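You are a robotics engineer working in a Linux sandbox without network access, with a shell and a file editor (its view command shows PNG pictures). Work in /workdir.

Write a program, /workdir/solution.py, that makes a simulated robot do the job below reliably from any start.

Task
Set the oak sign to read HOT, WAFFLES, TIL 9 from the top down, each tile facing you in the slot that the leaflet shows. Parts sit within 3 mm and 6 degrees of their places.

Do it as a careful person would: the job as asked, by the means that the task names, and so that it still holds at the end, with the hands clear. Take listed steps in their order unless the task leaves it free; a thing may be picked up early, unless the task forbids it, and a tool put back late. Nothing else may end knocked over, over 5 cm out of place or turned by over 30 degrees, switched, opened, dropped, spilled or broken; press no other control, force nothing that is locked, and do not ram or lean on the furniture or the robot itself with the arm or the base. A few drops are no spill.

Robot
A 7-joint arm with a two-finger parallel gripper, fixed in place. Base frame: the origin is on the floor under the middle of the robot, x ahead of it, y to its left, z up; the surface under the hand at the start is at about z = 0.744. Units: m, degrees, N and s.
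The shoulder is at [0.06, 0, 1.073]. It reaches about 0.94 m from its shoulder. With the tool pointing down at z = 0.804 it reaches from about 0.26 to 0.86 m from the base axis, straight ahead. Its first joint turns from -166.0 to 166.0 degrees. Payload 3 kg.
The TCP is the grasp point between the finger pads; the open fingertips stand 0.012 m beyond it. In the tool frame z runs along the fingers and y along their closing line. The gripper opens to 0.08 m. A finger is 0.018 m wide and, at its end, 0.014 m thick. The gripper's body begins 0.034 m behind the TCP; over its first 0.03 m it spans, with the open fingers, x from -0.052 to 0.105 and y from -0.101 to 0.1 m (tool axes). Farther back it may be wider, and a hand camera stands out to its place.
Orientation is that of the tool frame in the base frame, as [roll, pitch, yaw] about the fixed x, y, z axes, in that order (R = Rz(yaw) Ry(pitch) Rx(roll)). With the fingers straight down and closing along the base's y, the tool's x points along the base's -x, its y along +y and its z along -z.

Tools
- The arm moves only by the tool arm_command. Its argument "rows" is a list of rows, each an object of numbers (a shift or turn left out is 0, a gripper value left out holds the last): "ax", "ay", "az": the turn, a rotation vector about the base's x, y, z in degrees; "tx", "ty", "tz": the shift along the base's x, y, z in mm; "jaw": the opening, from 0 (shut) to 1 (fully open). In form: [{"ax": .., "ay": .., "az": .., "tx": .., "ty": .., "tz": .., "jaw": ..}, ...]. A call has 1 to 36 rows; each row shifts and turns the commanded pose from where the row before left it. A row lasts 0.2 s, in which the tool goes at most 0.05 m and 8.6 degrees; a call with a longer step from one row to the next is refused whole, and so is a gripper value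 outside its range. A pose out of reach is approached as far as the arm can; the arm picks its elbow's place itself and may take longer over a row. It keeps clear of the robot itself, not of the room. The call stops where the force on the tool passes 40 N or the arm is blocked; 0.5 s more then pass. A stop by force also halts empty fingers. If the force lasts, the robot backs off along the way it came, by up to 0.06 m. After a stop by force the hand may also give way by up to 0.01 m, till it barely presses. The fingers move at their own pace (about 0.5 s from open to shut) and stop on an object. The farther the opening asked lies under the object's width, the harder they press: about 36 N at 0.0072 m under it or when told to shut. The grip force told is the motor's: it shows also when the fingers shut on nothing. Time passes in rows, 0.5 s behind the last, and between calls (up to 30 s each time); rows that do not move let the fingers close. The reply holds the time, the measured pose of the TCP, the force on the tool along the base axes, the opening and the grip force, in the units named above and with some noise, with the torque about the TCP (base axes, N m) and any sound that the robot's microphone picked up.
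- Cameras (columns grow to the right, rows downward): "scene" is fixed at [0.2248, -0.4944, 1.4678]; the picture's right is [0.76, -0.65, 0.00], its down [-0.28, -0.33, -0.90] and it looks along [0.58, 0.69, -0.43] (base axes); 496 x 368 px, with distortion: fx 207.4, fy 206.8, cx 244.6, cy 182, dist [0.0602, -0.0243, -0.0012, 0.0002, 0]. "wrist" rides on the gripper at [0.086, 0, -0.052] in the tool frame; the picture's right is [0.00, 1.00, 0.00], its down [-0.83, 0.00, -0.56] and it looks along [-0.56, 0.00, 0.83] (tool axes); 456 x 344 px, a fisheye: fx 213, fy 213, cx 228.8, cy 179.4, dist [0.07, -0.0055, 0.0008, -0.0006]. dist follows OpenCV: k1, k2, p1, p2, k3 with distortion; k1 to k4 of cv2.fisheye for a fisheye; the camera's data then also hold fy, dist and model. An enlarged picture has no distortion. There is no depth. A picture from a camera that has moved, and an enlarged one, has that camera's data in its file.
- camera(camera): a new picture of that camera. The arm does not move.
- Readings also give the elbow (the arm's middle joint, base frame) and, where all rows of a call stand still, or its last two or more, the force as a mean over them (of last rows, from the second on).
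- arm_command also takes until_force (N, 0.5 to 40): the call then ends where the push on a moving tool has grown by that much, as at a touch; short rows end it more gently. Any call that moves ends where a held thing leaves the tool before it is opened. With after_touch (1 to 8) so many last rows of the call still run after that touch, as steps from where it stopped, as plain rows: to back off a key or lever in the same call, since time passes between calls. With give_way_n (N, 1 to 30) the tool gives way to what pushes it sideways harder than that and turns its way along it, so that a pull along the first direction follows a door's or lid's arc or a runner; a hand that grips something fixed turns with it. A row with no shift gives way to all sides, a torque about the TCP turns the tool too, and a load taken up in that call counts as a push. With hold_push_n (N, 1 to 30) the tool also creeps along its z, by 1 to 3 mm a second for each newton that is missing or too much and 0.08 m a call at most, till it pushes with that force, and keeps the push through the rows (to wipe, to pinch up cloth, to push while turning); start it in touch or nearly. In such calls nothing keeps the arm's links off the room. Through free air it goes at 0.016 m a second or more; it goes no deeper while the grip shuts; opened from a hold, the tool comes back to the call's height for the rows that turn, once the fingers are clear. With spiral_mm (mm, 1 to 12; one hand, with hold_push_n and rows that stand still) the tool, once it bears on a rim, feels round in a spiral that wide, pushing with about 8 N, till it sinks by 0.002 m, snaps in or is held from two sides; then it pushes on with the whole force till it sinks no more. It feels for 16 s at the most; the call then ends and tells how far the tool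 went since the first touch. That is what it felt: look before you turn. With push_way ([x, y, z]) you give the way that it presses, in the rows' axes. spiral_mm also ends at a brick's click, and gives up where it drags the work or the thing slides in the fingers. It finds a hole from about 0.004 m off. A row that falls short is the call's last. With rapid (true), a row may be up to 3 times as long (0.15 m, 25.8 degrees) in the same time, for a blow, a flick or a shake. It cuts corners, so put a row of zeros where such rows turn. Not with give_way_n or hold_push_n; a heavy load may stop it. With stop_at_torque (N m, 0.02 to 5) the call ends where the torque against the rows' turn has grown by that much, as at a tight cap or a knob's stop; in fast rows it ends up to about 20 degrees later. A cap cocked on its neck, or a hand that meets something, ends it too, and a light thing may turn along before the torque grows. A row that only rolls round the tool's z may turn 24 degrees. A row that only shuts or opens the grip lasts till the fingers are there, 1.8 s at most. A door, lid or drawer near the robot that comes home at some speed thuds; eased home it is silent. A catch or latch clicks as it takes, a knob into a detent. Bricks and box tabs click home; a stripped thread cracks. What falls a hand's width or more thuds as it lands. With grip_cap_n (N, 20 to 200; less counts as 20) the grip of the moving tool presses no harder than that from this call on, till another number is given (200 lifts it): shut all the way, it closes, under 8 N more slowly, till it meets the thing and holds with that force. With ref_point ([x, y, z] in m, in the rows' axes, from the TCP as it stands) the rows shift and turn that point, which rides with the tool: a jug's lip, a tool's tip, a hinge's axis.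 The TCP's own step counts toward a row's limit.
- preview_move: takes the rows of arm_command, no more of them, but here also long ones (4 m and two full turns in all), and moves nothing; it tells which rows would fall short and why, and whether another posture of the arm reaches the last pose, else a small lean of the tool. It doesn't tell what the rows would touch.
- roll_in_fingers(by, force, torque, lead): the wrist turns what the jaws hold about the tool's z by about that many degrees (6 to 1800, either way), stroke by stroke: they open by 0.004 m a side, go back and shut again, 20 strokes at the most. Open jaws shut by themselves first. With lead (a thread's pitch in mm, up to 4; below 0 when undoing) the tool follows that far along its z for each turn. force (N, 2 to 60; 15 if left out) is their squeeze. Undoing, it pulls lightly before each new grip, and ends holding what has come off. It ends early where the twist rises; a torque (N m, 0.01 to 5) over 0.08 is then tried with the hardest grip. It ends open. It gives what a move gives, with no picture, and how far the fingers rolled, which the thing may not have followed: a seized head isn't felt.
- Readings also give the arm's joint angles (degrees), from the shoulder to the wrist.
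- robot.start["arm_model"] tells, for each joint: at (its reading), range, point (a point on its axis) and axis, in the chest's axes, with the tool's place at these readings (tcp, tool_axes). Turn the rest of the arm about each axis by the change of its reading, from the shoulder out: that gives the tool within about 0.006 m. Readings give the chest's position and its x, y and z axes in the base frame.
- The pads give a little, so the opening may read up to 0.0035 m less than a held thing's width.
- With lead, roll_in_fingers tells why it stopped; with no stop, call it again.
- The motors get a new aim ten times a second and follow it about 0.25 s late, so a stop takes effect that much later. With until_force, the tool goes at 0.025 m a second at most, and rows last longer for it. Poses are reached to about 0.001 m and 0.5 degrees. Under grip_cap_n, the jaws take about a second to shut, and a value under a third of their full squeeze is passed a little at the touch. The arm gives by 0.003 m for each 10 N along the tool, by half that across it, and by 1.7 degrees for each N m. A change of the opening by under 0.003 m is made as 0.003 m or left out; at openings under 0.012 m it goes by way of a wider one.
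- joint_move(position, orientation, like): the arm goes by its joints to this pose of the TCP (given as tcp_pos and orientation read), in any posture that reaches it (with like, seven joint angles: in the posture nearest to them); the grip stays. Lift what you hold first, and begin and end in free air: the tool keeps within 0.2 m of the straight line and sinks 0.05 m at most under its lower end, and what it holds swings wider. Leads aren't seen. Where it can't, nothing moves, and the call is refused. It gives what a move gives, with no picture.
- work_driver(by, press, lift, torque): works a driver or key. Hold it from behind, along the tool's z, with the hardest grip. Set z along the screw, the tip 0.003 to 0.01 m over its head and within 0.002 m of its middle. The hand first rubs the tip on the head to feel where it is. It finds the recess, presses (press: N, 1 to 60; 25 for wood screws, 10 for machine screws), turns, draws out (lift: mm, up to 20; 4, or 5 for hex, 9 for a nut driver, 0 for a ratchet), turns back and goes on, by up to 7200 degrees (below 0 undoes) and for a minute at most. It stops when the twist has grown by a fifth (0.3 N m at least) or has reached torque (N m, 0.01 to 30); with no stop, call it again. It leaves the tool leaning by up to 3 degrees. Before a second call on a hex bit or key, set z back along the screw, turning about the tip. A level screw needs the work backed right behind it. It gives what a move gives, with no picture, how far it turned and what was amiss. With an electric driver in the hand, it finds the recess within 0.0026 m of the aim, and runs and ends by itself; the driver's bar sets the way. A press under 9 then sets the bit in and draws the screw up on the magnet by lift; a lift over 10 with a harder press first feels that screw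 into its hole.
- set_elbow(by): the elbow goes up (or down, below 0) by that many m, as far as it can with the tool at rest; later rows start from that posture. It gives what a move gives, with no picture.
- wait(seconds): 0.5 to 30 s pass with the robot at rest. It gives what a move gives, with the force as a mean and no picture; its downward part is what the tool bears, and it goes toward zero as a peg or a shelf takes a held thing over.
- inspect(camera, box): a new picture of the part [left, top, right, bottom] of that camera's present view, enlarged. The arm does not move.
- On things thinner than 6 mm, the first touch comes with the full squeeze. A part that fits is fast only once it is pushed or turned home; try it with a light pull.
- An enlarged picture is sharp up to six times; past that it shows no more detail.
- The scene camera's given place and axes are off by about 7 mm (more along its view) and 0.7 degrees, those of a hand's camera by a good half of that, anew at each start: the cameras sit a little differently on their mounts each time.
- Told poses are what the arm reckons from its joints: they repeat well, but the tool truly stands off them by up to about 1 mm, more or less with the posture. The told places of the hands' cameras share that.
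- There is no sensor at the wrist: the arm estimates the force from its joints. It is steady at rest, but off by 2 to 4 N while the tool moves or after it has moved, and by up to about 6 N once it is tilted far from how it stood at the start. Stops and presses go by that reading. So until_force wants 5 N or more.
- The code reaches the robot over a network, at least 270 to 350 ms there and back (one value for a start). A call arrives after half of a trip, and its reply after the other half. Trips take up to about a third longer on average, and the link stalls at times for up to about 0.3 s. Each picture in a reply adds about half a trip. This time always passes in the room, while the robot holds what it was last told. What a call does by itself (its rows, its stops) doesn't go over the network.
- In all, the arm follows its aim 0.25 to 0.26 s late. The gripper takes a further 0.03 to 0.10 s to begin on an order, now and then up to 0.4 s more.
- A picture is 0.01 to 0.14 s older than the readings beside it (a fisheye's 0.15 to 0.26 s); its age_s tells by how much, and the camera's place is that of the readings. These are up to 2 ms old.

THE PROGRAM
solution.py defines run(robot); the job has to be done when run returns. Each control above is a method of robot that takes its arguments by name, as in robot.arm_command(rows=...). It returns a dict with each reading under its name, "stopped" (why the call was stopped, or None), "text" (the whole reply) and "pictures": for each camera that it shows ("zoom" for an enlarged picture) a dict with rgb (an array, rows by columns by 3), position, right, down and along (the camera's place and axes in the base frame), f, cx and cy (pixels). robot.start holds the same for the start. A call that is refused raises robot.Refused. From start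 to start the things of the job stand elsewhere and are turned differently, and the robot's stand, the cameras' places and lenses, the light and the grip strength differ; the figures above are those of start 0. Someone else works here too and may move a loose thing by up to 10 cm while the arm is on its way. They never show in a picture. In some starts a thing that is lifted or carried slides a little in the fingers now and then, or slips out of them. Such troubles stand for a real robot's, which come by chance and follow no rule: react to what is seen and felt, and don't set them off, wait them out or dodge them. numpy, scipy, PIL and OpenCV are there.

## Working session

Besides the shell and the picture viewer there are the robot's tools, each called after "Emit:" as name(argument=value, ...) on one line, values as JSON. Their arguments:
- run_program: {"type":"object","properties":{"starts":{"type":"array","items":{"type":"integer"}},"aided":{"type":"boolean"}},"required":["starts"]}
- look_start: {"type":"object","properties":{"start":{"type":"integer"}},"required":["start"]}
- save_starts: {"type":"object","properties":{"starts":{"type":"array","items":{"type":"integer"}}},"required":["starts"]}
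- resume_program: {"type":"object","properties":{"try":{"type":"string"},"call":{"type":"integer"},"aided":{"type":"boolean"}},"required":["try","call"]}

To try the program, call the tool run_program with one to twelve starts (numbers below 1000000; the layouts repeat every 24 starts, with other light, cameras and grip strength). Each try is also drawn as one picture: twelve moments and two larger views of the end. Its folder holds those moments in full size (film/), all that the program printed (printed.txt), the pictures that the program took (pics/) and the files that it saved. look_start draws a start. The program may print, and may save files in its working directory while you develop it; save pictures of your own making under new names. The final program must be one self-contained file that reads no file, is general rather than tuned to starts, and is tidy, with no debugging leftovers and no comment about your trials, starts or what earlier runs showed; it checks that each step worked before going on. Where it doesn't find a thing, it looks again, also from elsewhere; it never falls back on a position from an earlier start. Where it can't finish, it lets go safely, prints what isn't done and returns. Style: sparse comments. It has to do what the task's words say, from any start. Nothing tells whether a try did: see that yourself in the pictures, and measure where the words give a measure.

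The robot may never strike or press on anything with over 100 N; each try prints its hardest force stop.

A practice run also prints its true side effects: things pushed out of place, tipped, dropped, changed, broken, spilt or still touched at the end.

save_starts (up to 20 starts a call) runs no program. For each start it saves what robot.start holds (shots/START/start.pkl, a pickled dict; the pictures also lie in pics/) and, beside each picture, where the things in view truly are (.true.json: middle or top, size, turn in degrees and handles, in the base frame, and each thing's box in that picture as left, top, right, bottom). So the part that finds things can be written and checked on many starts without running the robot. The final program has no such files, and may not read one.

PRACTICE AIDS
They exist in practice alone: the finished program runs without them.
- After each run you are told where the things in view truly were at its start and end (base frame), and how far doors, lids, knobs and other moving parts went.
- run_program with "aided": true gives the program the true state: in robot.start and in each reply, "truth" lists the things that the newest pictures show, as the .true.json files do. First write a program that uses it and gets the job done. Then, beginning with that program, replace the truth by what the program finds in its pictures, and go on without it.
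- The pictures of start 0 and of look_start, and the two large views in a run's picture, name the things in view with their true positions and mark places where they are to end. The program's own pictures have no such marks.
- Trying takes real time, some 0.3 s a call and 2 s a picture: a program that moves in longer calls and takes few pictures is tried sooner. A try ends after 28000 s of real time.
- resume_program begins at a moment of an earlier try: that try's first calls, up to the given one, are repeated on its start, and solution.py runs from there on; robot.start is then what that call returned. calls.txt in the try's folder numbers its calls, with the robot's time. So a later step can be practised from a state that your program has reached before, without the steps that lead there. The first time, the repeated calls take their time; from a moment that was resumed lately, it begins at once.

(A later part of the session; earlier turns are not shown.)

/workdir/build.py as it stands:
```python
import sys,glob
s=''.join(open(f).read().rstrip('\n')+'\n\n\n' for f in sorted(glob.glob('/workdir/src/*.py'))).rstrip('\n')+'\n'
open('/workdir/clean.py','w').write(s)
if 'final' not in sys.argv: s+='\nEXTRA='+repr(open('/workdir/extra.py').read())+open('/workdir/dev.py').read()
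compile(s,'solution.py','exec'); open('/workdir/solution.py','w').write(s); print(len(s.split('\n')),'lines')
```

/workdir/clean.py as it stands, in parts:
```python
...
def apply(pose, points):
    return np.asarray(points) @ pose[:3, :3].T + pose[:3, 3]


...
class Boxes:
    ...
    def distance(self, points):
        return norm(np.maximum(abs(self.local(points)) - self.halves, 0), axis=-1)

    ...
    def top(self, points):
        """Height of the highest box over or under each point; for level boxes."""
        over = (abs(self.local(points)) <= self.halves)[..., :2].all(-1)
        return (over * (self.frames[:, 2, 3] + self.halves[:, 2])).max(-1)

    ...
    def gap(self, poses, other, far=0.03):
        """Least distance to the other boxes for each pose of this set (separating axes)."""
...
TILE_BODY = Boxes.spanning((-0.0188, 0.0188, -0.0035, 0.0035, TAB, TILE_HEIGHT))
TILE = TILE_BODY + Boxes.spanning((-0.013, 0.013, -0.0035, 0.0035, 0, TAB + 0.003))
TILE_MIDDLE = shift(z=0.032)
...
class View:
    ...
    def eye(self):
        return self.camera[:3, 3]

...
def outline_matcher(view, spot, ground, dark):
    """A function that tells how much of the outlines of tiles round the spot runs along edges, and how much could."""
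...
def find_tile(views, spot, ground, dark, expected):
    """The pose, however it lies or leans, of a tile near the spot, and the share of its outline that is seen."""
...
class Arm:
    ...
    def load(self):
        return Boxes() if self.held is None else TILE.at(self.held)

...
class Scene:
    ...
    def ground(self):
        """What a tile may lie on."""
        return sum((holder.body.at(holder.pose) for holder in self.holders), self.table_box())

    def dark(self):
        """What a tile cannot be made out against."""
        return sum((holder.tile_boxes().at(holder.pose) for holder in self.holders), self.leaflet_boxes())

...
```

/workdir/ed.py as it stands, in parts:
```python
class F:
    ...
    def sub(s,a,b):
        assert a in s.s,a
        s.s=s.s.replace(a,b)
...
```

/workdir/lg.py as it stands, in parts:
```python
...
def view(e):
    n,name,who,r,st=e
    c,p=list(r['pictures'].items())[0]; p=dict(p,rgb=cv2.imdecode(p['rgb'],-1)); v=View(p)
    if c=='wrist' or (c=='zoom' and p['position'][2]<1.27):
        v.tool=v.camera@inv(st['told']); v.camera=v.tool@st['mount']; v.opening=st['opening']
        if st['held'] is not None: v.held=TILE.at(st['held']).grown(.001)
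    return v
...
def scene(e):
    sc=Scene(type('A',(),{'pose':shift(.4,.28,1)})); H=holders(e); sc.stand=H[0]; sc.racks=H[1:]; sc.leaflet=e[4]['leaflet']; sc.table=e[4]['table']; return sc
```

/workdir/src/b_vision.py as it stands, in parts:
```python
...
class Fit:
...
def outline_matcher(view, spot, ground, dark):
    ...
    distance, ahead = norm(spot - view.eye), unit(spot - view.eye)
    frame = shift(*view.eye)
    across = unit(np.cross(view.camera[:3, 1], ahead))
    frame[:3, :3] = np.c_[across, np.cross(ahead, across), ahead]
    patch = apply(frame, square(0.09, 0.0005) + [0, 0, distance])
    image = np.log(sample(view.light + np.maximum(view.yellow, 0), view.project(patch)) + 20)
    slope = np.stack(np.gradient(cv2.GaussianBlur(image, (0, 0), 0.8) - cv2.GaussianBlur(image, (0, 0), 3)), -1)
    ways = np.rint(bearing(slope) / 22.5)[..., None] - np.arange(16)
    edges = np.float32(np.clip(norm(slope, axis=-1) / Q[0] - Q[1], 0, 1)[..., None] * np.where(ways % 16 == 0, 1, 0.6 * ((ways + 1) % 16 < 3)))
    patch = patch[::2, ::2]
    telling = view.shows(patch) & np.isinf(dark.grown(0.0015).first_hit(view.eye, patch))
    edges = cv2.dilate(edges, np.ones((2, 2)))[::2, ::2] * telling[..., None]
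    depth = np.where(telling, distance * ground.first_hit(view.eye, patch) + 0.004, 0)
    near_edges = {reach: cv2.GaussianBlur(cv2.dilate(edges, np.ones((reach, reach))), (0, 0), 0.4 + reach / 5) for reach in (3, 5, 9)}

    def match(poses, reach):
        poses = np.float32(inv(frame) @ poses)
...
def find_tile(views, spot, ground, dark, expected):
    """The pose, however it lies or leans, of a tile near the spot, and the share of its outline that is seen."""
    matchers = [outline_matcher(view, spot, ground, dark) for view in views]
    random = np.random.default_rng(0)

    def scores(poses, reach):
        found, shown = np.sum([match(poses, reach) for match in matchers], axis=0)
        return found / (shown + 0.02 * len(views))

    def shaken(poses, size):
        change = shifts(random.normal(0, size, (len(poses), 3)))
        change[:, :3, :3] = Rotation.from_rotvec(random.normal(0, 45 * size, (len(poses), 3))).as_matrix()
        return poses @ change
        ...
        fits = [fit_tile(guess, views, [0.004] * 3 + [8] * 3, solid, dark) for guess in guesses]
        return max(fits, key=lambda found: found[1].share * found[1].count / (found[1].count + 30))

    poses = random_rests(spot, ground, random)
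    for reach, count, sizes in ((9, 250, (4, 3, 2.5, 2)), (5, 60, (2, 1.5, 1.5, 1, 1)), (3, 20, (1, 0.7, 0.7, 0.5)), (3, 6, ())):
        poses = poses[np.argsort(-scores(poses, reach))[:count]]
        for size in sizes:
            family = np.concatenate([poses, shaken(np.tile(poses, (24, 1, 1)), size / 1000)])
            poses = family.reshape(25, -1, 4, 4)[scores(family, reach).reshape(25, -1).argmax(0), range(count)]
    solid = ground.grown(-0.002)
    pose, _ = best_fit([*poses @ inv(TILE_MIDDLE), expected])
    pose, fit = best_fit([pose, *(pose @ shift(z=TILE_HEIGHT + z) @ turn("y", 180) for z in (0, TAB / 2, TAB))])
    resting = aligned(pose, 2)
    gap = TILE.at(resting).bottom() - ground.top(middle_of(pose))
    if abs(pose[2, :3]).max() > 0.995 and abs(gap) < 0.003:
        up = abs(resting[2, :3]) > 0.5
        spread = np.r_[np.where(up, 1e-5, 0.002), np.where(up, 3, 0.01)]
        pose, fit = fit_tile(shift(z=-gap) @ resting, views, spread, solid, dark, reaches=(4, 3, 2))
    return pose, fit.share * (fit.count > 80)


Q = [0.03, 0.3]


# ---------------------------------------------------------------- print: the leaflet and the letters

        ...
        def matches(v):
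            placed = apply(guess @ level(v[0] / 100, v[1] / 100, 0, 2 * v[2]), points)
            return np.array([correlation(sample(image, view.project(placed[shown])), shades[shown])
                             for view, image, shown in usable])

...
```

```bash
cd /workdir && cat src/f_job.py; cat extra_drop.py; cat dev.py; cat t12.py
```

```text
# ---------------------------------------------------------------- the job

NUDGES = ((0, 0), (0, 0), (0.002, 0.0008), (-0.002, -0.0008), (-0.002, 0.0008), (0.002, -0.0008))


class Job:
    def __init__(self, robot):
        self.arm = Arm(robot)
        self.scene = Scene(self.arm)
        self.stand, self.plan = self.scene.stand, Planner(self.scene)
        self.tile = self.target = None  # the tile that is out of its slot, and the slot of the sign that it is for
        self.failed_grasps = []
        self.given_up = set()
        self.proofread = False

    def missing(self):
        tiles = self.stand.tiles
        return [slot for slot, letter in WANTED.items() if slot not in tiles or (tiles[slot].letter, tiles[slot].facing) != (letter, 1)]

    def moves(self):
        """What is left to do, as (holder, slot, target): row by row, and in a row the farthest tile first."""
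        missing = self.missing()
        spare = [(holder, slot) for holder in self.scene.holders for slot in holder.tiles
                 if holder is not self.stand or slot in missing or slot not in WANTED]
        spare.sort(key=lambda place: -radius(apply(place[0].home, place[0].mouths[place[1]])) - (place[0] is self.stand))
        targets = [target for target in missing if target not in self.given_up]
        moves = []
        for holder, slot in spare:
            target = next((target for target in targets if WANTED[target] == holder.tiles[slot].letter), None)
            if target is not None:
                targets.remove(target)
                moves.append((holder, slot, target))
        unread = [(holder, slot, None) for holder, slot in spare if targets and holder.tiles[slot].letter == "?"]
        return sorted(moves, key=lambda move: move[2] // 7) + unread

    # -- handling

    def approach(self, holder, tool, height, opening=None):
        """Goes over a tool pose, given in the holder's frame; False if the holder is no longer there."""
        self.scene.go(within_reach(shift(z=height) @ holder.pose @ tool)[0], opening)
        return self.scene.check(holder, tool[:3, 3] - [0, 0, 0.04]) is not None

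    def take(self, tool, expected, slack=0.003):
        """Comes down to a tool pose and shuts the fingers on something of the expected width."""
        arm, opening = self.arm, self.arm.opening
        arm.move(within_reach(shift(z=0.03) @ tool))
        arm.move([shift(z=0.018) @ tool, tool], step=0.006, until_force=12)
        arm.grip(0)
        if not max(expected - slack, 0.004) < arm.opening < expected + 0.003:
            arm.grip(opening)
            raise Trouble("the fingers did not find what they were to hold")

    def pick(self, holder, slot, grasp, target):
        arm, seat = self.arm, holder.seat(slot, holder.tiles[slot].facing)
        if self.approach(holder, seat @ grasp, 0.075, PICK_OPENING):
            self.take(holder.pose @ seat @ grasp, TILE_THICK)
            arm.held = inv(grasp)
            arm.held[[0, 2], 3] = (inv(arm.pose) @ holder.pose @ seat)[[0, 2], 3]
            self.tile, self.target = holder.tiles.pop(slot), target
            arm.rise(0.03)

    def check_grip(self, knocked):
        """Sees how the tile sits in the fingers; True if it sits as known."""
        arm = self.arm
        view = arm.look(apply(arm.pose @ arm.held, [0, 0, 0.025]), zoom=80)
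        pose = fit_slip(view.tool @ arm.held, view, knocked)
        if pose is None or apart(pose, view.tool @ arm.held) < 0.0015:
            return True
        arm.held = inv(view.tool) @ pose
        return False

    def insert(self, holder, slot, facing):
        """Stands the held tile in a slot; False if it would not go in."""
        arm = self.arm
        for attempt, nudge in enumerate(NUDGES):
            entry = self.plan.entry(holder, slot, facing, arm.held)
            if entry is not None:
                if not self.approach(holder, entry @ inv(arm.held), 0.05):
                    continue
                if not self.check_grip(knocked=attempt > 0):
                    entry = self.plan.entry(holder, slot, facing, arm.held)
            if entry is None:
                raise Trouble("the tile cannot be brought to its slot as it is held")
            tool = holder.pose @ shift(*nudge) @ entry @ inv(arm.held)
            mouth = holder.mouths[slot][2]
            if arm.follow([shift(z=mouth - entry[2, 3] + 0.005) @ tool], step=0.015, until_force=10):
                arm.follow([tool], step=0.003, until_force=8)
            if mouth - (inv(holder.pose) @ arm.pose @ arm.held)[2, 3] > min(mouth - entry[2, 3] - 0.0012, 0.006):
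                arm.let_go(TILE_THICK + PLAY, 0.06)
                if not self.scene.unseated(holder, [(slot, facing)]):
                    self.settle(holder, slot, facing)
                return True
            arm.rise(0.025)
        return False

    def settle(self, holder, slot, facing):
        """Notes that the tile now stands in this slot, and reads it if it has been out of the hand."""
        known, tile = self.target is not None, self.tile
        self.tile = self.target = None
        self.failed_grasps, self.proofread = [], False
        holder.tiles[slot] = Tile(tile.letter, facing) if known else Tile()
        if not known:
            self.scene.read_tiles(holder, FACINGS)

    def put_down(self, upright):
        """Sets the held tile on the table for a new grip: upright if that is wanted and can be done, else flat."""
        arm, plan = self.arm, self.plan
        tools = (way(arm.held, arm.pose[:3, 3]) for way in [plan.standing] * upright + [plan.laying])
        tool = next((tool for tool in tools if tool is not None), None)
        if tool is None:
            raise Trouble("there is no free place for the tile")
        self.scene.go(within_reach(shift(z=0.03) @ tool)[0])
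        arm.set_down(shift(z=-0.0005) @ tool)
        self.target = None
        arm.let_go(arm.opening + 2 * PLAY, 0.09)

    def put_away(self):
        """Brings the held tile to the sign, else to a free slot for a new grip, else onto the table."""
        arm, plan = self.arm, self.plan
        as_known = bool(abs(arm.opening - width(arm.held)) < 0.003)
        place = self.stand, self.target, 1
        if self.target is None or self.target in self.stand.tiles or plan.entry(*place, arm.held) is None:
            place = plan.parking(arm.held, self.target, arm.pose[:3, 3]) if as_known and from_above(arm.held) else None
        if place is None or not self.insert(*place):
            self.put_down(upright=as_known)

    def retrieve(self):
        """Finds the tile that is neither in the hand nor in a known slot, and picks it up or draws it clear."""
        arm, scene = self.arm, self.scene
        self.target = None
        pose = arm.left_at = scene.find_loose_tile(arm.left_at)
        if pose is None:
            return self.abandon("was not found")
        for holder, slot in scene.empty_slots(middle_of(pose)):
            if is_seated(pose, holder.pose @ holder.seat(slot)):
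                return self.settle(holder, slot, 1)
        grasp = self.plan.loose_grasp(pose, self.failed_grasps)
        drag = None if grasp else self.plan.drag(pose, self.failed_grasps)
        if not (grasp or drag) or len(self.failed_grasps) > 15:
            return self.abandon("could not be picked up")
        self.failed_grasps.append((grasp or drag)[0])
        if drag:
            return self.draw_along(*drag)
        tool, opening = grasp
        scene.go(within_reach(shift(z=0.06) @ tool)[0], opening)
        self.take(tool, width(inv(tool) @ pose), slack=0.03)
        arm.held = squared(inv(arm.pose) @ pose)
        return arm.rise(0.04)

    def draw_along(self, press, goal):
        arm = self.arm
        self.scene.go(within_reach(shift(z=0.04) @ press)[0], DRAG_OPENING)
        arm.follow([shift(z=0.015) @ press, shift(z=-0.003) @ press], step=0.004, until_force=6)
        arm.follow([shift(z=arm.aim[2, 3] - goal[2, 3]) @ goal], step=0.005, hold_push_n=8)
        arm.left_at = arm.pose @ inv(press) @ arm.left_at
        arm.rise(0.06)

    def abandon(self, why):
        print(f"A loose {self.tile.letter} {why}.")
        self.tile, self.failed_grasps = None, []

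    def slide(self, holder, grip, opening, goal):
        arm, heavy = self.arm, holder is self.stand
        if not self.approach(holder, grip, 0.075, opening):
            return
        self.take(holder.pose @ grip, TIER if heavy else TILE_THICK)
        beyond = (0.007 if heavy else 0.002) / apart(holder.pose, goal)  # for the arm's give and the play
        shares = (0.25, 0.5, 0.75, 1 + beyond, 1 + beyond / 3)
        arm.follow([blend(holder.pose, goal, share) @ grip for share in shares], step=0.006)
        moved = arm.pose @ inv(grip)
        holder.pose = level(*moved[:2, 3], self.scene.table, bearing(moved[:3, 0]))
        arm.grip(opening)
        arm.rise(0.06)
        self.proofread = False
        self.scene.find_again(holder)
        self.scene.read_tiles(holder)

    # -- the order of work

    def arrange(self, holder, moves):
        """Slides the holder if these moves need that, or back to its place if there are none; True if it did."""
        if holder is self.stand:
            slide = self.plan.stand_slide([target for _, _, target in moves if target is not None])
        else:
            slide = self.plan.rack_slide(holder, [(slot, target) for source, slot, target in moves if source is holder])
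        if slide:
            self.slide(holder, *slide)
        return slide is not None

    def fetch(self, moves):
        holder, slot, target = moves[0]
        if moves[-1][2] is None and self.arrange(moves[-1][0], moves):
            return
        if target is None:
            self.given_up.update(self.missing())
            return
        if self.arrange(self.stand, moves) or (holder is not self.stand and self.arrange(holder, moves)):
            return
        picking, setting = self.plan.pick_costs(holder, slot, holder.tiles[slot].facing), self.plan.setting_costs(target)
        if target in self.stand.tiles or not np.isfinite(picking + setting).any():
            setting = self.plan.parking_costs(self.plan.parking_places(target), GRASPS).min(0, initial=np.inf)
        if np.isfinite(picking + setting).any():
            self.pick(holder, slot, GRASPS[np.argmin(picking + setting)], target)
        else:
            print(f"The {WANTED[target]} or its slot is out of reach.")
            self.given_up.add(target)

    def read_back(self):
        """Goes over the whole sign; a tile that does not stand right counts as loose."""
        stand = self.stand
        wrong = self.scene.unseated(stand, [(slot, tile.facing) for slot, tile in stand.tiles.items()])
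        self.proofread = not wrong
        if wrong:
            self.tile = stand.tiles.pop(wrong[0])
            self.arm.left_at = stand.pose @ stand.seat(wrong[0])

    def step(self):
        """Does what is due next; False when nothing is."""
        if self.tile and self.arm.held is None:
            self.retrieve()
        elif self.tile:
            self.put_away()
        elif self.moves():
            self.fetch(self.moves())
        elif not any(self.arrange(holder, []) for holder in self.scene.holders[::-1]):
            if self.proofread:
                return False
            self.read_back()
        return True

    def work(self):
        self.scene.survey()
        for rack in self.scene.racks:
            self.scene.read_tiles(rack)
        troubles = 0
        for _ in range(150):
            try:
                if not self.step():
                    return
            except Trouble as trouble:
                troubles += 1
                if troubles > 15:
                    raise
                print(f"Trying again: {trouble}.")
        raise Trouble("it takes too many steps")

    def leave(self):
        """Sets down what is still held and takes the hand clear."""
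        arm = self.arm
        if arm.held is not None:
            with suppress(Trouble):
                self.put_down(upright=False)
        if arm.held is not None:
            arm.set_down(shift(z=self.scene.table - arm.aim[2, 3]) @ arm.aim)
            arm.let_go(arm.opening + PLAY, 0.06)
        arm.rise(max(self.scene.table + 0.2 - arm.aim[2, 3], 0.02))


def run(robot):
    job = Job(robot)
    for stage in (job.work, job.leave):
        try:
            stage()
        except (Trouble, robot.Refused) as trouble:
            print(f"Stopped: {trouble}.")
    for slot in job.missing():
        print(f"Not done: {WANTED[slot]} in row {slot // 7 + 1}, slot {slot % 7 + 1}.")
_tr = Arm.travel; _st = {}
def _travel(s, goal, obstacles, lowest, opening=None):
    J = _J[0]
    if _st.get('J') is not J: _st.update(J=J, rng=np.random.default_rng(int(abs(s.lens.light.sum())) % 99991), seen=set())
    if s.held is not None and J.target is not None and J.target not in _st['seen']:
        _st['seen'].add(J.target)
        if len(_st['seen']) % 4 == 2:
            path = s.route(goal, obstacles, lowest, opening); k = _st['rng'].integers(2, len(path))
            s.move(path[:k]); P('TROUBLE TESTDROP', J.tile.letter, s.pose[:3, 3] * 1000); s.grip(0.03); s.grip(0)
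    return _tr(s, goal, obstacles, lowest, opening)
Arm.travel = _travel
_wrap(Job, 'draw_along', lambda r, s, a, b: f'LOOSE DRAG {polar(a)} {_p(a)} {_p(b)}')


# ======== dev harness
import pickle, time, traceback, sys
np.set_printoptions(precision=1, suppress=True, linewidth=220)
_out = None; _log = []; _n = [0]
def P(*a): print(f'[{_n[0]}]', *a, file=_out, flush=True)
def _p(T): return 'None' if T is None else f'({T[0,3]*1000:.1f},{T[1,3]*1000:.1f},{T[2,3]*1000:.1f},{bearing(T[:3,0]):.1f})'
class _Robot:
    def __init__(s, r): s.r = r; s.start = r.start; s.Refused = r.Refused
    def __getattr__(s, name):
        def f(**kw):
            _n[0] += 1
            fr = sys._getframe(1); who = []
            while fr and len(who) < 4:
                if fr.f_code.co_name not in ('g', 'follow'): who.append(fr.f_code.co_name)
                fr = fr.f_back
            try: r = getattr(s.r, name)(**kw)
            except Exception as e: P('REFUSED', name, e); raise
            a = _J[0].arm if _J else None
            if 'tcp_pos' in r and name not in ('camera', 'inspect'):
                T = shift(*r['tcp_pos']) @ turn('xyz', r['orientation']); m, w = difference(a.aim, T)
                P('   mv' if name == 'arm_command' else '   ' + name, '<'.join(who[:3]), len(kw.get('rows', [])), f"t={r['time_s']}", 'err', m * 1000, w, 'F', r['ft_force'], 'w', r['width'], 'J', np.round(r['joint angles']).astype(int), 'STOP ' + r['stopped'] if r['stopped'] else '')
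                extra = [l for l in r['text'].split('\n') if 'sound' in l.lower() or 'short' in l.lower() or 'hear' in l.lower() or 'leant' in l]
                if extra: P('NOTE', extra)
            sc = _J[0].scene
            state = dict(mount=a.mount, told=a.told_mount, held=a.held, opening=a.opening, leaflet=sc.leaflet, table=sc.table, holders=[(h.name, h.pose, {k: (t.letter, t.facing) for k, t in h.tiles.items()}) for h in sc.holders])
            r2 = dict(r); r2['pictures'] = {c: dict(p, rgb=cv2.imencode('.png', np.asarray(p['rgb']))[1]) for c, p in (r.get('pictures') or {}).items()}
            _log.append((_n[0], name, who, r2, state))
            return r
        return f
_J = []
def _wrap(owner, name, show):
    f = getattr(owner, name) if owner else globals()[name]
    def g(*a, **k):
        t = time.process_time()
        try: r = f(*a, **k)
        except Trouble as e: P('TROUBLE in', name, e); raise
        P(name, show(r, *a), f'{time.process_time()-t:.1f}s'); return r
    setattr(owner, name, g) if owner else globals().__setitem__(name, g)
_fh = fit_holder
def fit_holder(h, g, v, *a, **k):
    p, f = _fh(h, g, v, *a, **k)
    if sys._getframe(1).f_code.co_name in ('check',): P('  fit', h.name, f'{f.share:.2f} n={f.count} d={apart(p,g)*1000:.1f}', _p(p))
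    return p, f
_tl = lambda h: ' '.join(f'{k}{t.letter}{"+-"[t.facing<0]}{max(t.likeness.values(),default=0):.2f}' for k, t in h.tiles.items())
_wrap(Scene, 'best_fit', lambda r, s, h, *a: f'{h.name} {_p(r[0])} {r[1]:.2f}')
_wrap(None, 'fit_leaflet', lambda r, *a: f'{_p(r[0])} {r[1]:.2f}')
_wrap(None, 'fit_mount', lambda r, *a: f'{r[0][:3,3]*1000} {_p(r[1])} {r[2].share:.2f}')
_wrap(Scene, 'read_tiles', lambda r, s, h, *a: _tl(h))
_wrap(Scene, 'find_again', lambda r, s, h, *a: f'AGAIN {h.name} {_p(h.pose)} home {_p(h.home)}')
_gs = lambda g: f'side {np.sign(g[0,0]):.0f} tilt {np.degrees(np.arcsin(g[0,2])):.0f} tip {apply(g,[0,0,FINGERTIP])[[0,2]]*1000-[0,59]}'
_wrap(Job, 'pick', lambda r, s, h, k, g, t: f'{WANTED[t]} {h.name} {k} {_gs(g)}')
_wrap(Job, 'insert', lambda r, s, h, k, f: f'{h.name} {k} {f} -> {r} {"UNSEATED" if r and s.tile else ""}')
_wrap(Job, 'slide', lambda r, s, h, g, o, goal: f'SLIDE {h.name} grip {g[:3,3]*1000} goal {_p(goal)} got {_p(h.pose)}')
_wrap(Job, 'put_down', lambda r, s, *a: f'LAID {_tp(s.arm.left_at)} polar {polar(s.arm.aim)}')
_d = lambda g, r: f'{(inv(g)@r[0])[:3,3]*1000} {difference(np.eye(4), inv(g)@r[0])[1]} {r[1].share:.2f} n={r[1].count}'
_wrap(None, 'fit_slip', lambda r, g, *a: 'None' if r is None else f'{(inv(g)@r)[:3,3]*1000} {difference(np.eye(4), inv(g)@r)[1]}')
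_ft = fit_tile
def fit_tile(g, *a, **k):
    r = _ft(g, *a, **k); w = sys._getframe(1).f_code.co_name
    if w.startswith(('check', 'stands')): P('  ' + w, _d(g, r))
    return r
_tp = lambda T: f'{(T@shift(z=.0295))[:3,3]*1000} normal {T[:3,1]*10} up {T[:3,2]*10}'
_wrap(None, 'dark_spots', lambda r, *a: f'LOOSE {np.array(r)*1000}'.replace('\n', ''))
_wrap(None, 'find_tile', lambda r, *a: f'LOOSE {_tp(r[0])} {r[1]:.2f}')
_wrap(Planner, 'loose_grasp', lambda r, s, p, *a: 'LOOSE None' if r is None else f'LOOSE at {(inv(p)@r[0])[:3,3]*1000} closing {(inv(p)@r[0])[:3,1]*10} polar {polar(r[0])} open {r[1]*1000:.0f}')
exec(EXTRA)
_ji = Job.__init__
def _init(s, r): _ji(s, r); _J[:] = [s]
Job.__init__ = _init
_run = run
def run(robot):
    global _out
    _out = open('out.txt', 'w'); t = time.time(); _log.clear(); _n[0] = 0
    try: _run(_Robot(robot))
    except Exception: P('CRASH', traceback.format_exc()); print('CRASH', traceback.format_exc()[-600:])
    P('END real', round(time.time() - t), 'cpu', round(time.process_time()))
    pickle.dump(_log, open('log.pkl', 'wb'))
from lg import *
import sys,re
def cases():
    for f in sorted(glob.glob('ds/*.pkl')):
        for d in pickle.load(open(f,'rb'))[1]:
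            V=[view(e) for e in d['es']]; sc=scene(d['es'][-1])
            A=sum(np.eye(3)-np.outer(v.camera[:3,2],v.camera[:3,2]) for v in V); b=sum((np.eye(3)-np.outer(v.camera[:3,2],v.camera[:3,2]))@v.eye for v in V); p=np.linalg.solve(A,b)
            t=min(d['truth'],key=lambda t:norm((t['centre']-p)[:2]))
            if norm((t['centre']-p)[:2])<.045: yield d,V,sc,t
if __name__=='__main__':
  rng=np.random.default_rng(0); n=0; S=[]
  for d,V,sc,t in cases():
    c=np.array(t['centre']); spot=c+rng.normal(0,.008,3); spot[2]=sc.ground().top(spot)+.013
    pose,share=find_tile(V,spot,sc.ground(),sc.dark(),d['last']); e=apply(pose,[0,0,.0295])-c; dt=np.degrees(np.arccos(np.clip(pose[2,2],-1,1)))-t['tilt']; n+=1
    if share<.72 or norm(e)>.002 or abs(dt)>3: print(d['id'],f'{share:.2f}',e*1000,f'tilt {t["tilt"]} {dt:.0f} z {(c[2]-sc.table)*1e3:.0f}',flush=True)
  print(n)
```

```bash
cd /workdir && cat mkloose.py && cat lg.py && cat > t14.py <<'E'
from lg import *
import clean,sys
part=int(sys.argv[1])
rng=np.random.default_rng(0); i=0
for f in sorted(glob.glob('ds/*.pkl')):
    for d in pickle.load(open(f,'rb'))[1]:
        i+=1
        if i%2!=part: continue
        V=[view(e) for e in d['es']]; sc=scene(d['es'][-1])
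        A=sum(np.eye(3)-np.outer(v.camera[:3,2],v.camera[:3,2]) for v in V); b=sum((np.eye(3)-np.outer(v.camera[:3,2],v.camera[:3,2]))@v.eye for v in V); p=np.linalg.solve(A,b)
        t=min(d['truth'],key=lambda t:norm((t['centre']-p)[:2])); c=np.array(t['centre'])
        known=sc.dark().distance(c).min()<.001
        has=norm((c-p)[:2])<.045 and not known
        spot=c+rng.normal(0,.008,3) if has else p.copy(); spot[2]=sc.ground().top(spot)+.013
        pose,share=find_tile(V,spot,sc.ground(),sc.dark(),d['last']); e=norm(apply(pose,[0,0,.0295])-c)
        M=[outline_matcher(v,spot,sc.ground(),sc.dark()) for v in V]
        fo,sh=np.sum([m((pose@TILE_MIDDLE)[None],3) for m in M],axis=0)
        print(d['id'],'HAS' if has else 'none',f'share {share:.2f} edge {fo[0]/(sh[0]+.06):.2f} shown {sh[0]:.2f} err {e*1000:.0f} gapdark {TILE.gap(pose[None],sc.dark())[0]*1000:.0f} gapground {TILE.gap(pose[None],sc.ground())[0]*1000:.0f}',flush=True)
E
python build.py; (python t14.py 0 > /tmp/a0.txt & python t14.py 1 > /tmp/a1.txt; wait); cat /tmp/a0.txt /tmp/a1.txt | grep HAS | sort -k6 | awk '{print}' | head -70; echo;  cat /tmp/a0.txt /tmp/a1.txt | grep none | sort -k6 | tail -30
```

```text
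from dr2 import *
import os
os.makedirs('ds',exist_ok=True)
for run in map(int,sys.argv[1:]):
  for d in sorted(glob.glob(f'runs/{run:03d}_start*')):
    s=int(d.split('start')[1]); L=load(run,s); far=[]; close=[]; cur=[]; kind=None; last=None; fresh=True
    for n,e in L.items():
        if e[1] not in('camera','inspect'):
            if e[4]['held'] is not None and 'tcp_pos' in e[3]: last=shift(*e[3]['tcp_pos'])@turn('xyz',e[3]['orientation'])@e[4]['held']; fresh=True
            continue
        k='far' if 'spots_near' in e[2] else 'close' if 'views_of' in e[2] else None
        if k!=kind: cur=[]
        kind=k; cur.append(e)
        if k and len(cur)==3:
            ts={tuple(t['centre']):t for x in cur for t in loose(x)}
            if ts: (far if k=='far' else close).append(dict(id=(run,s,n),es=cur,truth=list(ts.values()),last=last,fresh=fresh))
            if k=='far': fresh=False
            cur=[]
    pickle.dump((far,close),open(f'ds/{run}_{s}.pkl','wb')); print(run,s,len(far),len(close),end=' | '); del L
from clean import *
import clean,pickle,glob,time
from PIL import Image
np.set_printoptions(precision=2,suppress=True,linewidth=200)
def load(run,s):
    L=pickle.load(open(f'/workdir/runs/{run:03d}_start{s}/log.pkl','rb')); return {e[0]:e for e in L}
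def view(e):
    n,name,who,r,st=e
    c,p=list(r['pictures'].items())[0]; p=dict(p,rgb=cv2.imdecode(p['rgb'],-1)); v=View(p)
    if c=='wrist' or (c=='zoom' and p['position'][2]<1.27):
        v.tool=v.camera@inv(st['told']); v.camera=v.tool@st['mount']; v.opening=st['opening']
        if st['held'] is not None: v.held=TILE.at(st['held']).grown(.001)
    return v
def holders(e):
    out=[]
    for name,pose,tiles in e[4]['holders']:
        h=new_stand() if name=='stand' else new_rack(); h.pose=h.home=pose; h.tiles={k:Tile(*t) for k,t in tiles.items()}; out.append(h)
    return out
def draw(v,pts=None,k=2,gain=1,col=None):
    im=cv2.resize(np.uint8(255*(np.asarray(v.picture['rgb'])/255)**(1/gain)),None,fx=k,fy=k,interpolation=cv2.INTER_CUBIC)
    if pts is not None:
        for i,p in enumerate(v.project(pts)): cv2.circle(im,tuple(np.rint((p+.5)*k-.5).astype(int).tolist()),1,(0,255,0) if col is None or col[i] else (255,0,0),-1)
    return im
def mont(ims,n,out):
    h=max(i.shape[0] for i in ims); w=max(i.shape[1] for i in ims); M=np.zeros((h*((len(ims)+n-1)//n),w*n,3),np.uint8)
    for k,i in enumerate(ims): M[k//n*h:k//n*h+i.shape[0],k%n*w:k%n*w+i.shape[1]]=i
    Image.fromarray(M).save('/workdir/pics/'+out)
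def overlay(e,hi,k=1.6):
    v=view(e); h=holders(e)[hi]; pose,f=fit_holder(h,h.pose,[v],height_doubt=.0002); E=holder_edges(h,pose,v,Boxes())
    px,nm,ok=find_edges(v,inv(v.camera)@pose,E,2); ok&=abs(dot(px-v.project(apply(pose,E[:,:3])),nm))<1.2
    return draw(v,apply(pose,E[:,:3]),k,1.3,ok)
def scene(e):
    sc=Scene(type('A',(),{'pose':shift(.4,.28,1)})); H=holders(e); sc.stand=H[0]; sc.racks=H[1:]; sc.leaflet=e[4]['leaflet']; sc.table=e[4]['table']; return sc
1981 lines
(19, 25, 355) HAS share 0.44 edge 0.64 shown 0.32 err 1 gapdark 1 gapground -0
(19, 25, 144) HAS share 0.48 edge 0.65 shown 0.26 err 12 gapdark -7 gapground 0
(19, 20, 506) HAS share 0.49 edge 0.60 shown 0.55 err 1 gapdark 18 gapground -1
(19, 13, 366) HAS share 0.64 edge 0.66 shown 0.34 err 5 gapdark 30 gapground -6
(19, 23, 435) HAS share 0.69 edge 0.67 shown 0.27 err 11 gapdark -7 gapground 4
(19, 9, 346) HAS share 0.70 edge 0.73 shown 0.56 err 1 gapdark 30 gapground 0
(19, 1, 331) HAS share 0.72 edge 0.70 shown 0.44 err 1 gapdark 30 gapground 0
(19, 1, 318) HAS share 0.74 edge 0.66 shown 0.43 err 1 gapdark 30 gapground -0
(19, 12, 228) HAS share 0.76 edge 0.72 shown 0.56 err 1 gapdark 30 gapground -0
(19, 13, 216) HAS share 0.79 edge 0.75 shown 0.40 err 1 gapdark 6 gapground -0
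(19, 9, 541) HAS share 0.79 edge 0.81 shown 0.55 err 26 gapdark 30 gapground -0
(19, 20, 64) HAS share 0.80 edge 0.68 shown 0.34 err 2 gapdark 30 gapground 0
(19, 9, 525) HAS share 0.80 edge 0.77 shown 0.56 err 1 gapdark 30 gapground -0
(19, 20, 76) HAS share 0.82 edge 0.70 shown 0.37 err 2 gapdark 30 gapground 0
(19, 0, 319) HAS share 0.83 edge 0.79 shown 0.55 err 1 gapdark 30 gapground 0
(19, 20, 319) HAS share 0.84 edge 0.74 shown 0.58 err 2 gapdark 30 gapground 0
(19, 23, 198) HAS share 0.84 edge 0.78 shown 0.45 err 1 gapdark 30 gapground 0
(19, 20, 486) HAS share 0.84 edge 0.80 shown 0.57 err 2 gapdark 26 gapground 0
(19, 12, 520) HAS share 0.86 edge 0.82 shown 0.58 err 1 gapdark 20 gapground -0
(19, 0, 213) HAS share 0.87 edge 0.74 shown 0.33 err 1 gapdark 30 gapground 0
(19, 1, 337) HAS share 0.87 edge 0.79 shown 0.57 err 0 gapdark 15 gapground 0
(19, 25, 430) HAS share 0.88 edge 0.67 shown 0.58 err 1 gapdark 30 gapground 0
(19, 0, 544) HAS share 0.88 edge 0.76 shown 0.42 err 1 gapdark 30 gapground 0
(19, 0, 162) HAS share 0.88 edge 0.78 shown 0.57 err 0 gapdark 30 gapground 0
(19, 2, 77) HAS share 0.89 edge 0.75 shown 0.34 err 0 gapdark 30 gapground -0
(19, 9, 358) HAS share 0.90 edge 0.82 shown 0.55 err 1 gapdark 30 gapground -0
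(19, 12, 406) HAS share 0.91 edge 0.62 shown 0.11 err 1 gapdark 7 gapground -12
(19, 20, 326) HAS share 0.91 edge 0.74 shown 0.58 err 2 gapdark 30 gapground 0
(19, 12, 134) HAS share 0.91 edge 0.75 shown 0.26 err 1 gapdark 30 gapground -12
(19, 2, 396) HAS share 0.91 edge 0.76 shown 0.34 err 1 gapdark 30 gapground -0
(19, 2, 523) HAS share 0.91 edge 0.78 shown 0.57 err 1 gapdark 15 gapground 0
(19, 13, 236) HAS share 0.91 edge 0.79 shown 0.44 err 1 gapdark 5 gapground -0
(19, 13, 359) HAS share 0.91 edge 0.79 shown 0.44 err 1 gapdark 5 gapground -0
(19, 0, 367) HAS share 0.91 edge 0.81 shown 0.53 err 1 gapdark 1 gapground -0
(19, 19, 251) HAS share 0.91 edge 0.85 shown 0.58 err 0 gapdark 30 gapground -0
(19, 2, 237) HAS share 0.92 edge 0.76 shown 0.33 err 1 gapdark 30 gapground 0
(19, 1, 57) HAS share 0.92 edge 0.77 shown 0.58 err 0 gapdark 15 gapground -0
(19, 12, 412) HAS share 0.93 edge 0.67 shown 0.15 err 1 gapdark 7 gapground -12
(19, 12, 116) HAS share 0.93 edge 0.76 shown 0.24 err 2 gapdark 30 gapground -12
(19, 9, 630) HAS share 0.93 edge 0.77 shown 0.45 err 1 gapdark 30 gapground 0
(19, 19, 101) HAS share 0.93 edge 0.85 shown 0.57 err 1 gapdark 12 gapground -0
(19, 25, 375) HAS share 0.94 edge 0.77 shown 0.28 err 46 gapdark 12 gapground 0
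(19, 1, 126) HAS share 0.94 edge 0.78 shown 0.56 err 0 gapdark 15 gapground -0
(19, 19, 89) HAS share 0.94 edge 0.85 shown 0.51 err 1 gapdark -0 gapground -0
(19, 12, 109) HAS share 0.95 edge 0.74 shown 0.21 err 2 gapdark 30 gapground -12
(19, 9, 579) HAS share 0.95 edge 0.81 shown 0.58 err 1 gapdark 30 gapground -0
(19, 19, 235) HAS share 0.95 edge 0.86 shown 0.57 err 0 gapdark 30 gapground -0
(19, 19, 134) HAS share 0.96 edge 0.74 shown 0.33 err 1 gapdark 30 gapground -0
(19, 0, 449) HAS share 0.96 edge 0.85 shown 0.58 err 1 gapdark 30 gapground 0
(19, 19, 117) HAS share 0.97 edge 0.84 shown 0.56 err 1 gapdark 30 gapground -0
(19, 2, 362) HAS share 0.98 edge 0.85 shown 0.57 err 0 gapdark 30 gapground 0
(19, 2, 378) HAS share 0.98 edge 0.86 shown 0.56 err 0 gapdark 30 gapground 0
(19, 13, 97) HAS share 0.98 edge 0.86 shown 0.58 err 0 gapdark 30 gapground 0
(19, 12, 245) HAS share 0.98 edge 0.86 shown 0.58 err 1 gapdark 30 gapground -0
(19, 19, 338) HAS share 0.99 edge 0.76 shown 0.34 err 0 gapdark 30 gapground -0
(19, 0, 419) HAS share 0.99 edge 0.86 shown 0.56 err 0 gapdark 30 gapground 0
(19, 0, 197) HAS share 0.99 edge 0.87 shown 0.59 err 1 gapdark 30 gapground 0
(19, 0, 179) HAS share 1.00 edge 0.85 shown 0.58 err 1 gapdark 30 gapground 0

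(19, 2, 218) none share 0.91 edge 0.84 shown 0.55 err 0 gapdark 30 gapground 0
(19, 0, 503) none share 0.92 edge 0.74 shown 0.33 err 0 gapdark 30 gapground 0
(19, 20, 179) none share 0.92 edge 0.84 shown 0.57 err 1 gapdark 30 gapground 0
(19, 12, 262) none share 0.93 edge 0.69 shown 0.60 err 1 gapdark 20 gapground 0
(19, 20, 344) none share 0.93 edge 0.80 shown 0.58 err 2 gapdark 30 gapground 0
(19, 19, 444) none share 0.93 edge 0.82 shown 0.36 err 0 gapdark 30 gapground -0
(19, 13, 58) none share 0.93 edge 0.82 shown 0.50 err 0 gapdark 3 gapground -0
(19, 1, 243) none share 0.94 edge 0.75 shown 0.34 err 0 gapdark 30 gapground -0
(19, 13, 114) none share 0.94 edge 0.76 shown 0.34 err 1 gapdark 30 gapground 0
(19, 20, 378) none share 0.95 edge 0.74 shown 0.35 err 1 gapdark 30 gapground -0
(19, 1, 209) none share 0.95 edge 0.82 shown 0.59 err 0 gapdark 30 gapground 0
(19, 13, 82) none share 0.95 edge 0.87 shown 0.59 err 1 gapdark 12 gapground -0
(19, 20, 213) none share 0.96 edge 0.77 shown 0.35 err 1 gapdark 30 gapground -0
(19, 2, 539) none share 0.96 edge 0.81 shown 0.55 err 0 gapdark 30 gapground 0
(19, 19, 554) none share 0.96 edge 0.87 shown 0.59 err 1 gapdark 30 gapground -0
(19, 13, 69) none share 0.97 edge 0.79 shown 0.42 err 1 gapdark -1 gapground -0
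(19, 20, 359) none share 0.97 edge 0.83 shown 0.57 err 2 gapdark 30 gapground 0
(19, 19, 304) none share 0.97 edge 0.83 shown 0.59 err 1 gapdark 30 gapground -0
(19, 19, 270) none share 0.98 edge 0.78 shown 0.60 err 1 gapdark 30 gapground -0
(19, 19, 321) none share 0.98 edge 0.79 shown 0.59 err 0 gapdark 30 gapground 0
(19, 20, 334) none share 0.98 edge 0.81 shown 0.58 err 2 gapdark 30 gapground -0
(19, 20, 196) none share 0.98 edge 0.82 shown 0.57 err 2 gapdark 30 gapground 0
(19, 19, 286) none share 0.98 edge 0.82 shown 0.59 err 1 gapdark 30 gapground 0
(19, 23, 317) none share 0.98 edge 0.83 shown 0.59 err 1 gapdark 30 gapground 0
(19, 0, 485) none share 0.98 edge 0.84 shown 0.59 err 1 gapdark 30 gapground 0
(19, 2, 201) none share 0.99 edge 0.70 shown 0.57 err 1 gapdark 30 gapground 0
(19, 12, 279) none share 0.99 edge 0.75 shown 0.58 err 1 gapdark 30 gapground -0
(19, 1, 225) none share 0.99 edge 0.86 shown 0.59 err 0 gapdark 30 gapground -0
(19, 0, 385) none share 0.99 edge 0.86 shown 0.59 err 0 gapdark 30 gapground 0
(19, 9, 510) none share 1.00 edge 0.85 shown 0.54 err 1 gapdark 30 gapground 0
```

```bash
cd /workdir && cat /tmp/a0.txt /tmp/a1.txt | grep none | awk '$12>3' | sort -k8 | tail -40; echo; cat /tmp/a0.txt /tmp/a1.txt | grep none | awk '$12<=3' | sort -k8 | head -8;  cat /tmp/a0.txt /tmp/a1.txt | grep none | awk '$12>3' | wc -l
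```

```text
(19, 25, 361) none share 0.49 edge 0.32 shown 0.24 err 578 gapdark 30 gapground -25
(19, 23, 83) none share 0.30 edge 0.32 shown 0.27 err 36 gapdark 30 gapground -5
(19, 9, 58) none share 0.32 edge 0.33 shown 0.37 err 212 gapdark 30 gapground -5
(19, 23, 192) none share 0.00 edge 0.36 shown 0.07 err 97 gapdark 30 gapground -10
(19, 23, 77) none share 0.57 edge 0.36 shown 0.20 err 197 gapdark 15 gapground -24
(19, 9, 567) none share 0.78 edge 0.36 shown 0.24 err 163 gapdark 30 gapground -25
(19, 0, 403) none share 0.57 edge 0.36 shown 0.24 err 44 gapdark 30 gapground -27
(19, 9, 476) none share 0.37 edge 0.36 shown 0.31 err 219 gapdark 10 gapground -5
(19, 12, 122) none share 0.67 edge 0.38 shown 0.10 err 228 gapdark 30 gapground -20
(19, 9, 393) none share 0.42 edge 0.38 shown 0.23 err 296 gapdark 13 gapground 14
(19, 20, 494) none share 0.53 edge 0.39 shown 0.24 err 170 gapdark 9 gapground -17
(19, 9, 104) none share 0.69 edge 0.40 shown 0.18 err 189 gapdark 11 gapground -19
(19, 9, 118) none share 0.49 edge 0.40 shown 0.19 err 246 gapdark 13 gapground -19
(19, 0, 469) none share 0.76 edge 0.40 shown 0.20 err 44 gapdark 30 gapground -31
(19, 9, 385) none share 0.41 edge 0.40 shown 0.42 err 509 gapdark 30 gapground 6
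(19, 25, 265) none share 0.46 edge 0.41 shown 0.23 err 280 gapdark 16 gapground -17
(19, 9, 364) none share 0.00 edge 0.43 shown 0.19 err 458 gapdark 30 gapground -17
(19, 13, 223) none share 0.67 edge 0.43 shown 0.22 err 220 gapdark 30 gapground -26
(19, 12, 146) none share 0.62 edge 0.44 shown 0.15 err 177 gapdark 30 gapground -21
(19, 25, 227) none share 0.66 edge 0.44 shown 0.23 err 176 gapdark 10 gapground -20
(19, 9, 85) none share 0.57 edge 0.47 shown 0.16 err 382 gapdark 10 gapground -22
(19, 2, 177) none share 0.64 edge 0.47 shown 0.18 err 87 gapdark 30 gapground -15
(19, 9, 573) none share 0.80 edge 0.48 shown 0.16 err 166 gapdark 30 gapground -25
(19, 1, 311) none share 0.00 edge 0.50 shown 0.23 err 287 gapdark 30 gapground -22
(19, 2, 184) none share 0.57 edge 0.51 shown 0.26 err 85 gapdark 10 gapground -20
(19, 13, 387) none share 0.51 edge 0.52 shown 0.47 err 440 gapdark 30 gapground -5
(19, 25, 382) none share 0.75 edge 0.53 shown 0.20 err 918 gapdark 30 gapground -23
(19, 2, 510) none share 0.56 edge 0.53 shown 0.38 err 185 gapdark 15 gapground -1
(19, 13, 372) none share 0.85 edge 0.55 shown 0.21 err 423 gapdark 30 gapground -20
(19, 25, 333) none share 0.73 edge 0.56 shown 0.13 err 127 gapdark -6 gapground -16
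(19, 13, 242) none share 0.76 edge 0.56 shown 0.20 err 476 gapdark 30 gapground -24
(19, 12, 430) none share 0.86 edge 0.56 shown 0.21 err 161 gapdark 30 gapground -33
(19, 9, 79) none share 0.00 edge 0.58 shown 0.09 err 305 gapdark 18 gapground -16
(19, 25, 64) none share 0.59 edge 0.59 shown 0.38 err 12 gapdark 6 gapground 3
(19, 13, 256) none share 0.84 edge 0.61 shown 0.20 err 470 gapdark 30 gapground -26
(19, 9, 64) none share 0.55 edge 0.62 shown 0.44 err 303 gapdark 30 gapground -3
(19, 25, 213) none share 0.00 edge 0.63 shown 0.14 err 91 gapdark 30 gapground -24
(19, 9, 126) none share 0.88 edge 0.65 shown 0.15 err 474 gapdark 30 gapground -28
(19, 2, 516) none share 0.64 edge 0.69 shown 0.45 err 201 gapdark 10 gapground 1
(19, 25, 239) none share 0.51 edge 0.75 shown 0.26 err 79 gapdark 7 gapground -3

(19, 20, 480) none share 0.56 edge 0.58 shown 0.54 err 2 gapdark 19 gapground -2
(19, 25, 407) none share 0.79 edge 0.61 shown 0.59 err 1 gapdark 30 gapground 0
(19, 13, 346) none share 0.71 edge 0.62 shown 0.39 err 1 gapdark 30 gapground 0
(19, 12, 140) none share 0.67 edge 0.64 shown 0.30 err 2 gapdark 30 gapground -10
(19, 25, 451) none share 0.76 edge 0.64 shown 0.34 err 1 gapdark 30 gapground -0
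(19, 9, 408) none share 0.91 edge 0.69 shown 0.23 err 1 gapdark 1 gapground -0
(19, 12, 262) none share 0.93 edge 0.69 shown 0.60 err 1 gapdark 20 gapground 0
(19, 2, 201) none share 0.99 edge 0.70 shown 0.57 err 1 gapdark 30 gapground 0
53
```

```bash
cd /workdir && cat t13.py; cat ed.py; python - <<'E'
from ed import F
with F('b') as f:
    f.sub("np.clip(norm(slope, axis=-1) / Q[0] - Q[1], 0, 1)", "np.clip(norm(slope, axis=-1) / 0.03 - 0.3, 0, 1)")
    f.sub("Q = [0.03, 0.3]\n\n\n", "")
    f.sub("""        return found / (shown + 0.02 * len(views))
""", """        return found / (shown + 0.02 * len(views))

    def merits(poses, reach):
        return scores(poses, reach) + 30 * np.minimum(TILE_BODY.gap(poses @ inv(TILE_MIDDLE), ground) + 0.003, 0)
""")
    f.sub("poses = family.reshape(25, -1, 4, 4)[scores(family, reach)", "poses = family.reshape(25, -1, 4, 4)[merits(family, reach)")
    f.sub("    return pose, fit.share * (fit.count > 80)", "    return pose, (fit.share * (fit.count > 80) + merits(pose[None] @ TILE_MIDDLE, 3)[0]) / 2")
    f.sub("and the share of its outline that is seen.", "and how well its outline matches.")
E
python build.py; time (python t14.py 0 > /tmp/a0.txt & python t14.py 1 > /tmp/a1.txt; wait); cat /tmp/a0.txt /tmp/a1.txt | awk '$12>3' | sort -k6 | tail -22; echo; cat /tmp/a0.txt /tmp/a1.txt | awk '$12<=3' | sort -k6 | head -12
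```

```text
from t12 import *
ims=[]; rng=np.random.default_rng(0)
for d,V,sc,t in cases():
    if d['id'][1:] not in eval(sys.argv[1]): continue
    c=np.array(t['centre']); spot=c+rng.normal(0,.008,3); spot[2]=sc.ground().top(spot)+.013
    pose,share=find_tile(V,spot,sc.ground(),sc.dark(),d['last'])
    for v in V:
        E=outline(TILE,apply(inv(pose),v.eye),spacing=.002); x,y=v.project(c).astype(int)+200; R=int(.048*v.picture['f']/norm(c-v.eye))
        im=cv2.copyMakeBorder(draw(v,None,1,1.3),200,200,200,200,0)[y-R:y+R,x-R:x+R]; im=cv2.resize(im,(230,230),interpolation=cv2.INTER_CUBIC)
        for p in (v.project(apply(pose,E[:,:3]))+200.5-[x-R,y-R])*115/R: cv2.circle(im,tuple(p.astype(int).tolist()),0,(0,255,0))
        cv2.putText(im,f"{d['id'][1:]} {share:.2f}",(3,14),0,.45,(255,255,0)); ims.append(im)
mont(ims,6,'a.png')
class F:
    def __init__(s,n): import glob; s.n=glob.glob(f'/workdir/src/{n}*')[0] if '.' not in n else n
    def __enter__(s): s.s=open(s.n).read(); return s
    def __exit__(s,t,*a):
        if t is None: open(s.n,'w').write(s.s)
    def sub(s,a,b):
        assert a in s.s,a
        s.s=s.s.replace(a,b)
    def span(s,a,b,new):
        i=s.s.index(a); j=s.s.index(b,i+1) if b else len(s.s); s.s=s.s[:i]+new+s.s[j:]
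1981 lines
(19, 9, 476) none share 0.44 edge 0.56 shown 0.16 err 215 gapdark -0 gapground -6
(19, 2, 184) none share 0.45 edge 0.44 shown 0.40 err 106 gapdark 7 gapground -3
(19, 9, 58) none share 0.46 edge 0.46 shown 0.40 err 205 gapdark 30 gapground 2
(19, 9, 98) none share 0.46 edge 0.50 shown 0.48 err 464 gapdark 30 gapground -5
(19, 25, 333) none share 0.46 edge 0.51 shown 0.40 err 21 gapdark 7 gapground -0
(19, 20, 494) none share 0.47 edge 0.41 shown 0.37 err 232 gapdark 5 gapground -0
(19, 9, 364) none share 0.48 edge 0.52 shown 0.45 err 428 gapdark 30 gapground -4
(19, 13, 387) none share 0.50 edge 0.55 shown 0.47 err 440 gapdark 30 gapground -5
(19, 9, 64) none share 0.51 edge 0.57 shown 0.38 err 314 gapdark 30 gapground -8
(19, 23, 77) none share 0.53 edge 0.50 shown 0.39 err 155 gapdark 10 gapground -0
(19, 2, 510) none share 0.54 edge 0.53 shown 0.38 err 185 gapdark 15 gapground -1
(19, 13, 242) none share 0.55 edge 0.53 shown 0.43 err 461 gapdark 30 gapground -3
(19, 25, 144) HAS share 0.57 edge 0.65 shown 0.26 err 12 gapdark -7 gapground 0
(19, 25, 64) none share 0.64 edge 0.65 shown 0.24 err 12 gapdark -7 gapground -0
(19, 13, 366) HAS share 0.64 edge 0.68 shown 0.34 err 6 gapdark 30 gapground -6
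(19, 2, 516) none share 0.67 edge 0.67 shown 0.38 err 220 gapdark 10 gapground 1
(19, 23, 435) HAS share 0.68 edge 0.67 shown 0.27 err 11 gapdark -7 gapground 4
(19, 25, 239) none share 0.68 edge 0.76 shown 0.41 err 60 gapdark 10 gapground -3
(19, 25, 451) none share 0.70 edge 0.61 shown 0.28 err 5 gapdark 30 gapground -6
(19, 9, 541) HAS share 0.80 edge 0.81 shown 0.55 err 26 gapdark 30 gapground -0
(19, 25, 375) HAS share 0.85 edge 0.77 shown 0.28 err 46 gapdark 12 gapground 0
(19, 1, 225) none share 0.92 edge 0.85 shown 0.61 err 78 gapdark 27 gapground -0

(19, 25, 355) HAS share 0.54 edge 0.64 shown 0.32 err 1 gapdark 1 gapground -0
(19, 20, 506) HAS share 0.55 edge 0.60 shown 0.55 err 1 gapdark 18 gapground -1
(19, 20, 480) none share 0.57 edge 0.58 shown 0.54 err 2 gapdark 19 gapground -2
(19, 12, 140) none share 0.65 edge 0.64 shown 0.30 err 2 gapdark 30 gapground -10
(19, 13, 346) none share 0.66 edge 0.62 shown 0.39 err 1 gapdark 30 gapground 0
(19, 25, 407) none share 0.70 edge 0.61 shown 0.59 err 1 gapdark 30 gapground 0
(19, 1, 318) HAS share 0.70 edge 0.66 shown 0.43 err 1 gapdark 30 gapground -0
(19, 1, 331) HAS share 0.71 edge 0.70 shown 0.44 err 1 gapdark 30 gapground 0
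(19, 0, 469) none share 0.72 edge 0.58 shown 0.56 err 1 gapdark 30 gapground 0
(19, 9, 346) HAS share 0.72 edge 0.73 shown 0.56 err 1 gapdark 30 gapground 0
(19, 20, 64) HAS share 0.74 edge 0.68 shown 0.34 err 2 gapdark 30 gapground 0
(19, 12, 228) HAS share 0.74 edge 0.72 shown 0.56 err 1 gapdark 30 gapground -0
real	3m5.425s
user	5m49.566s
sys	0m14.162s
```

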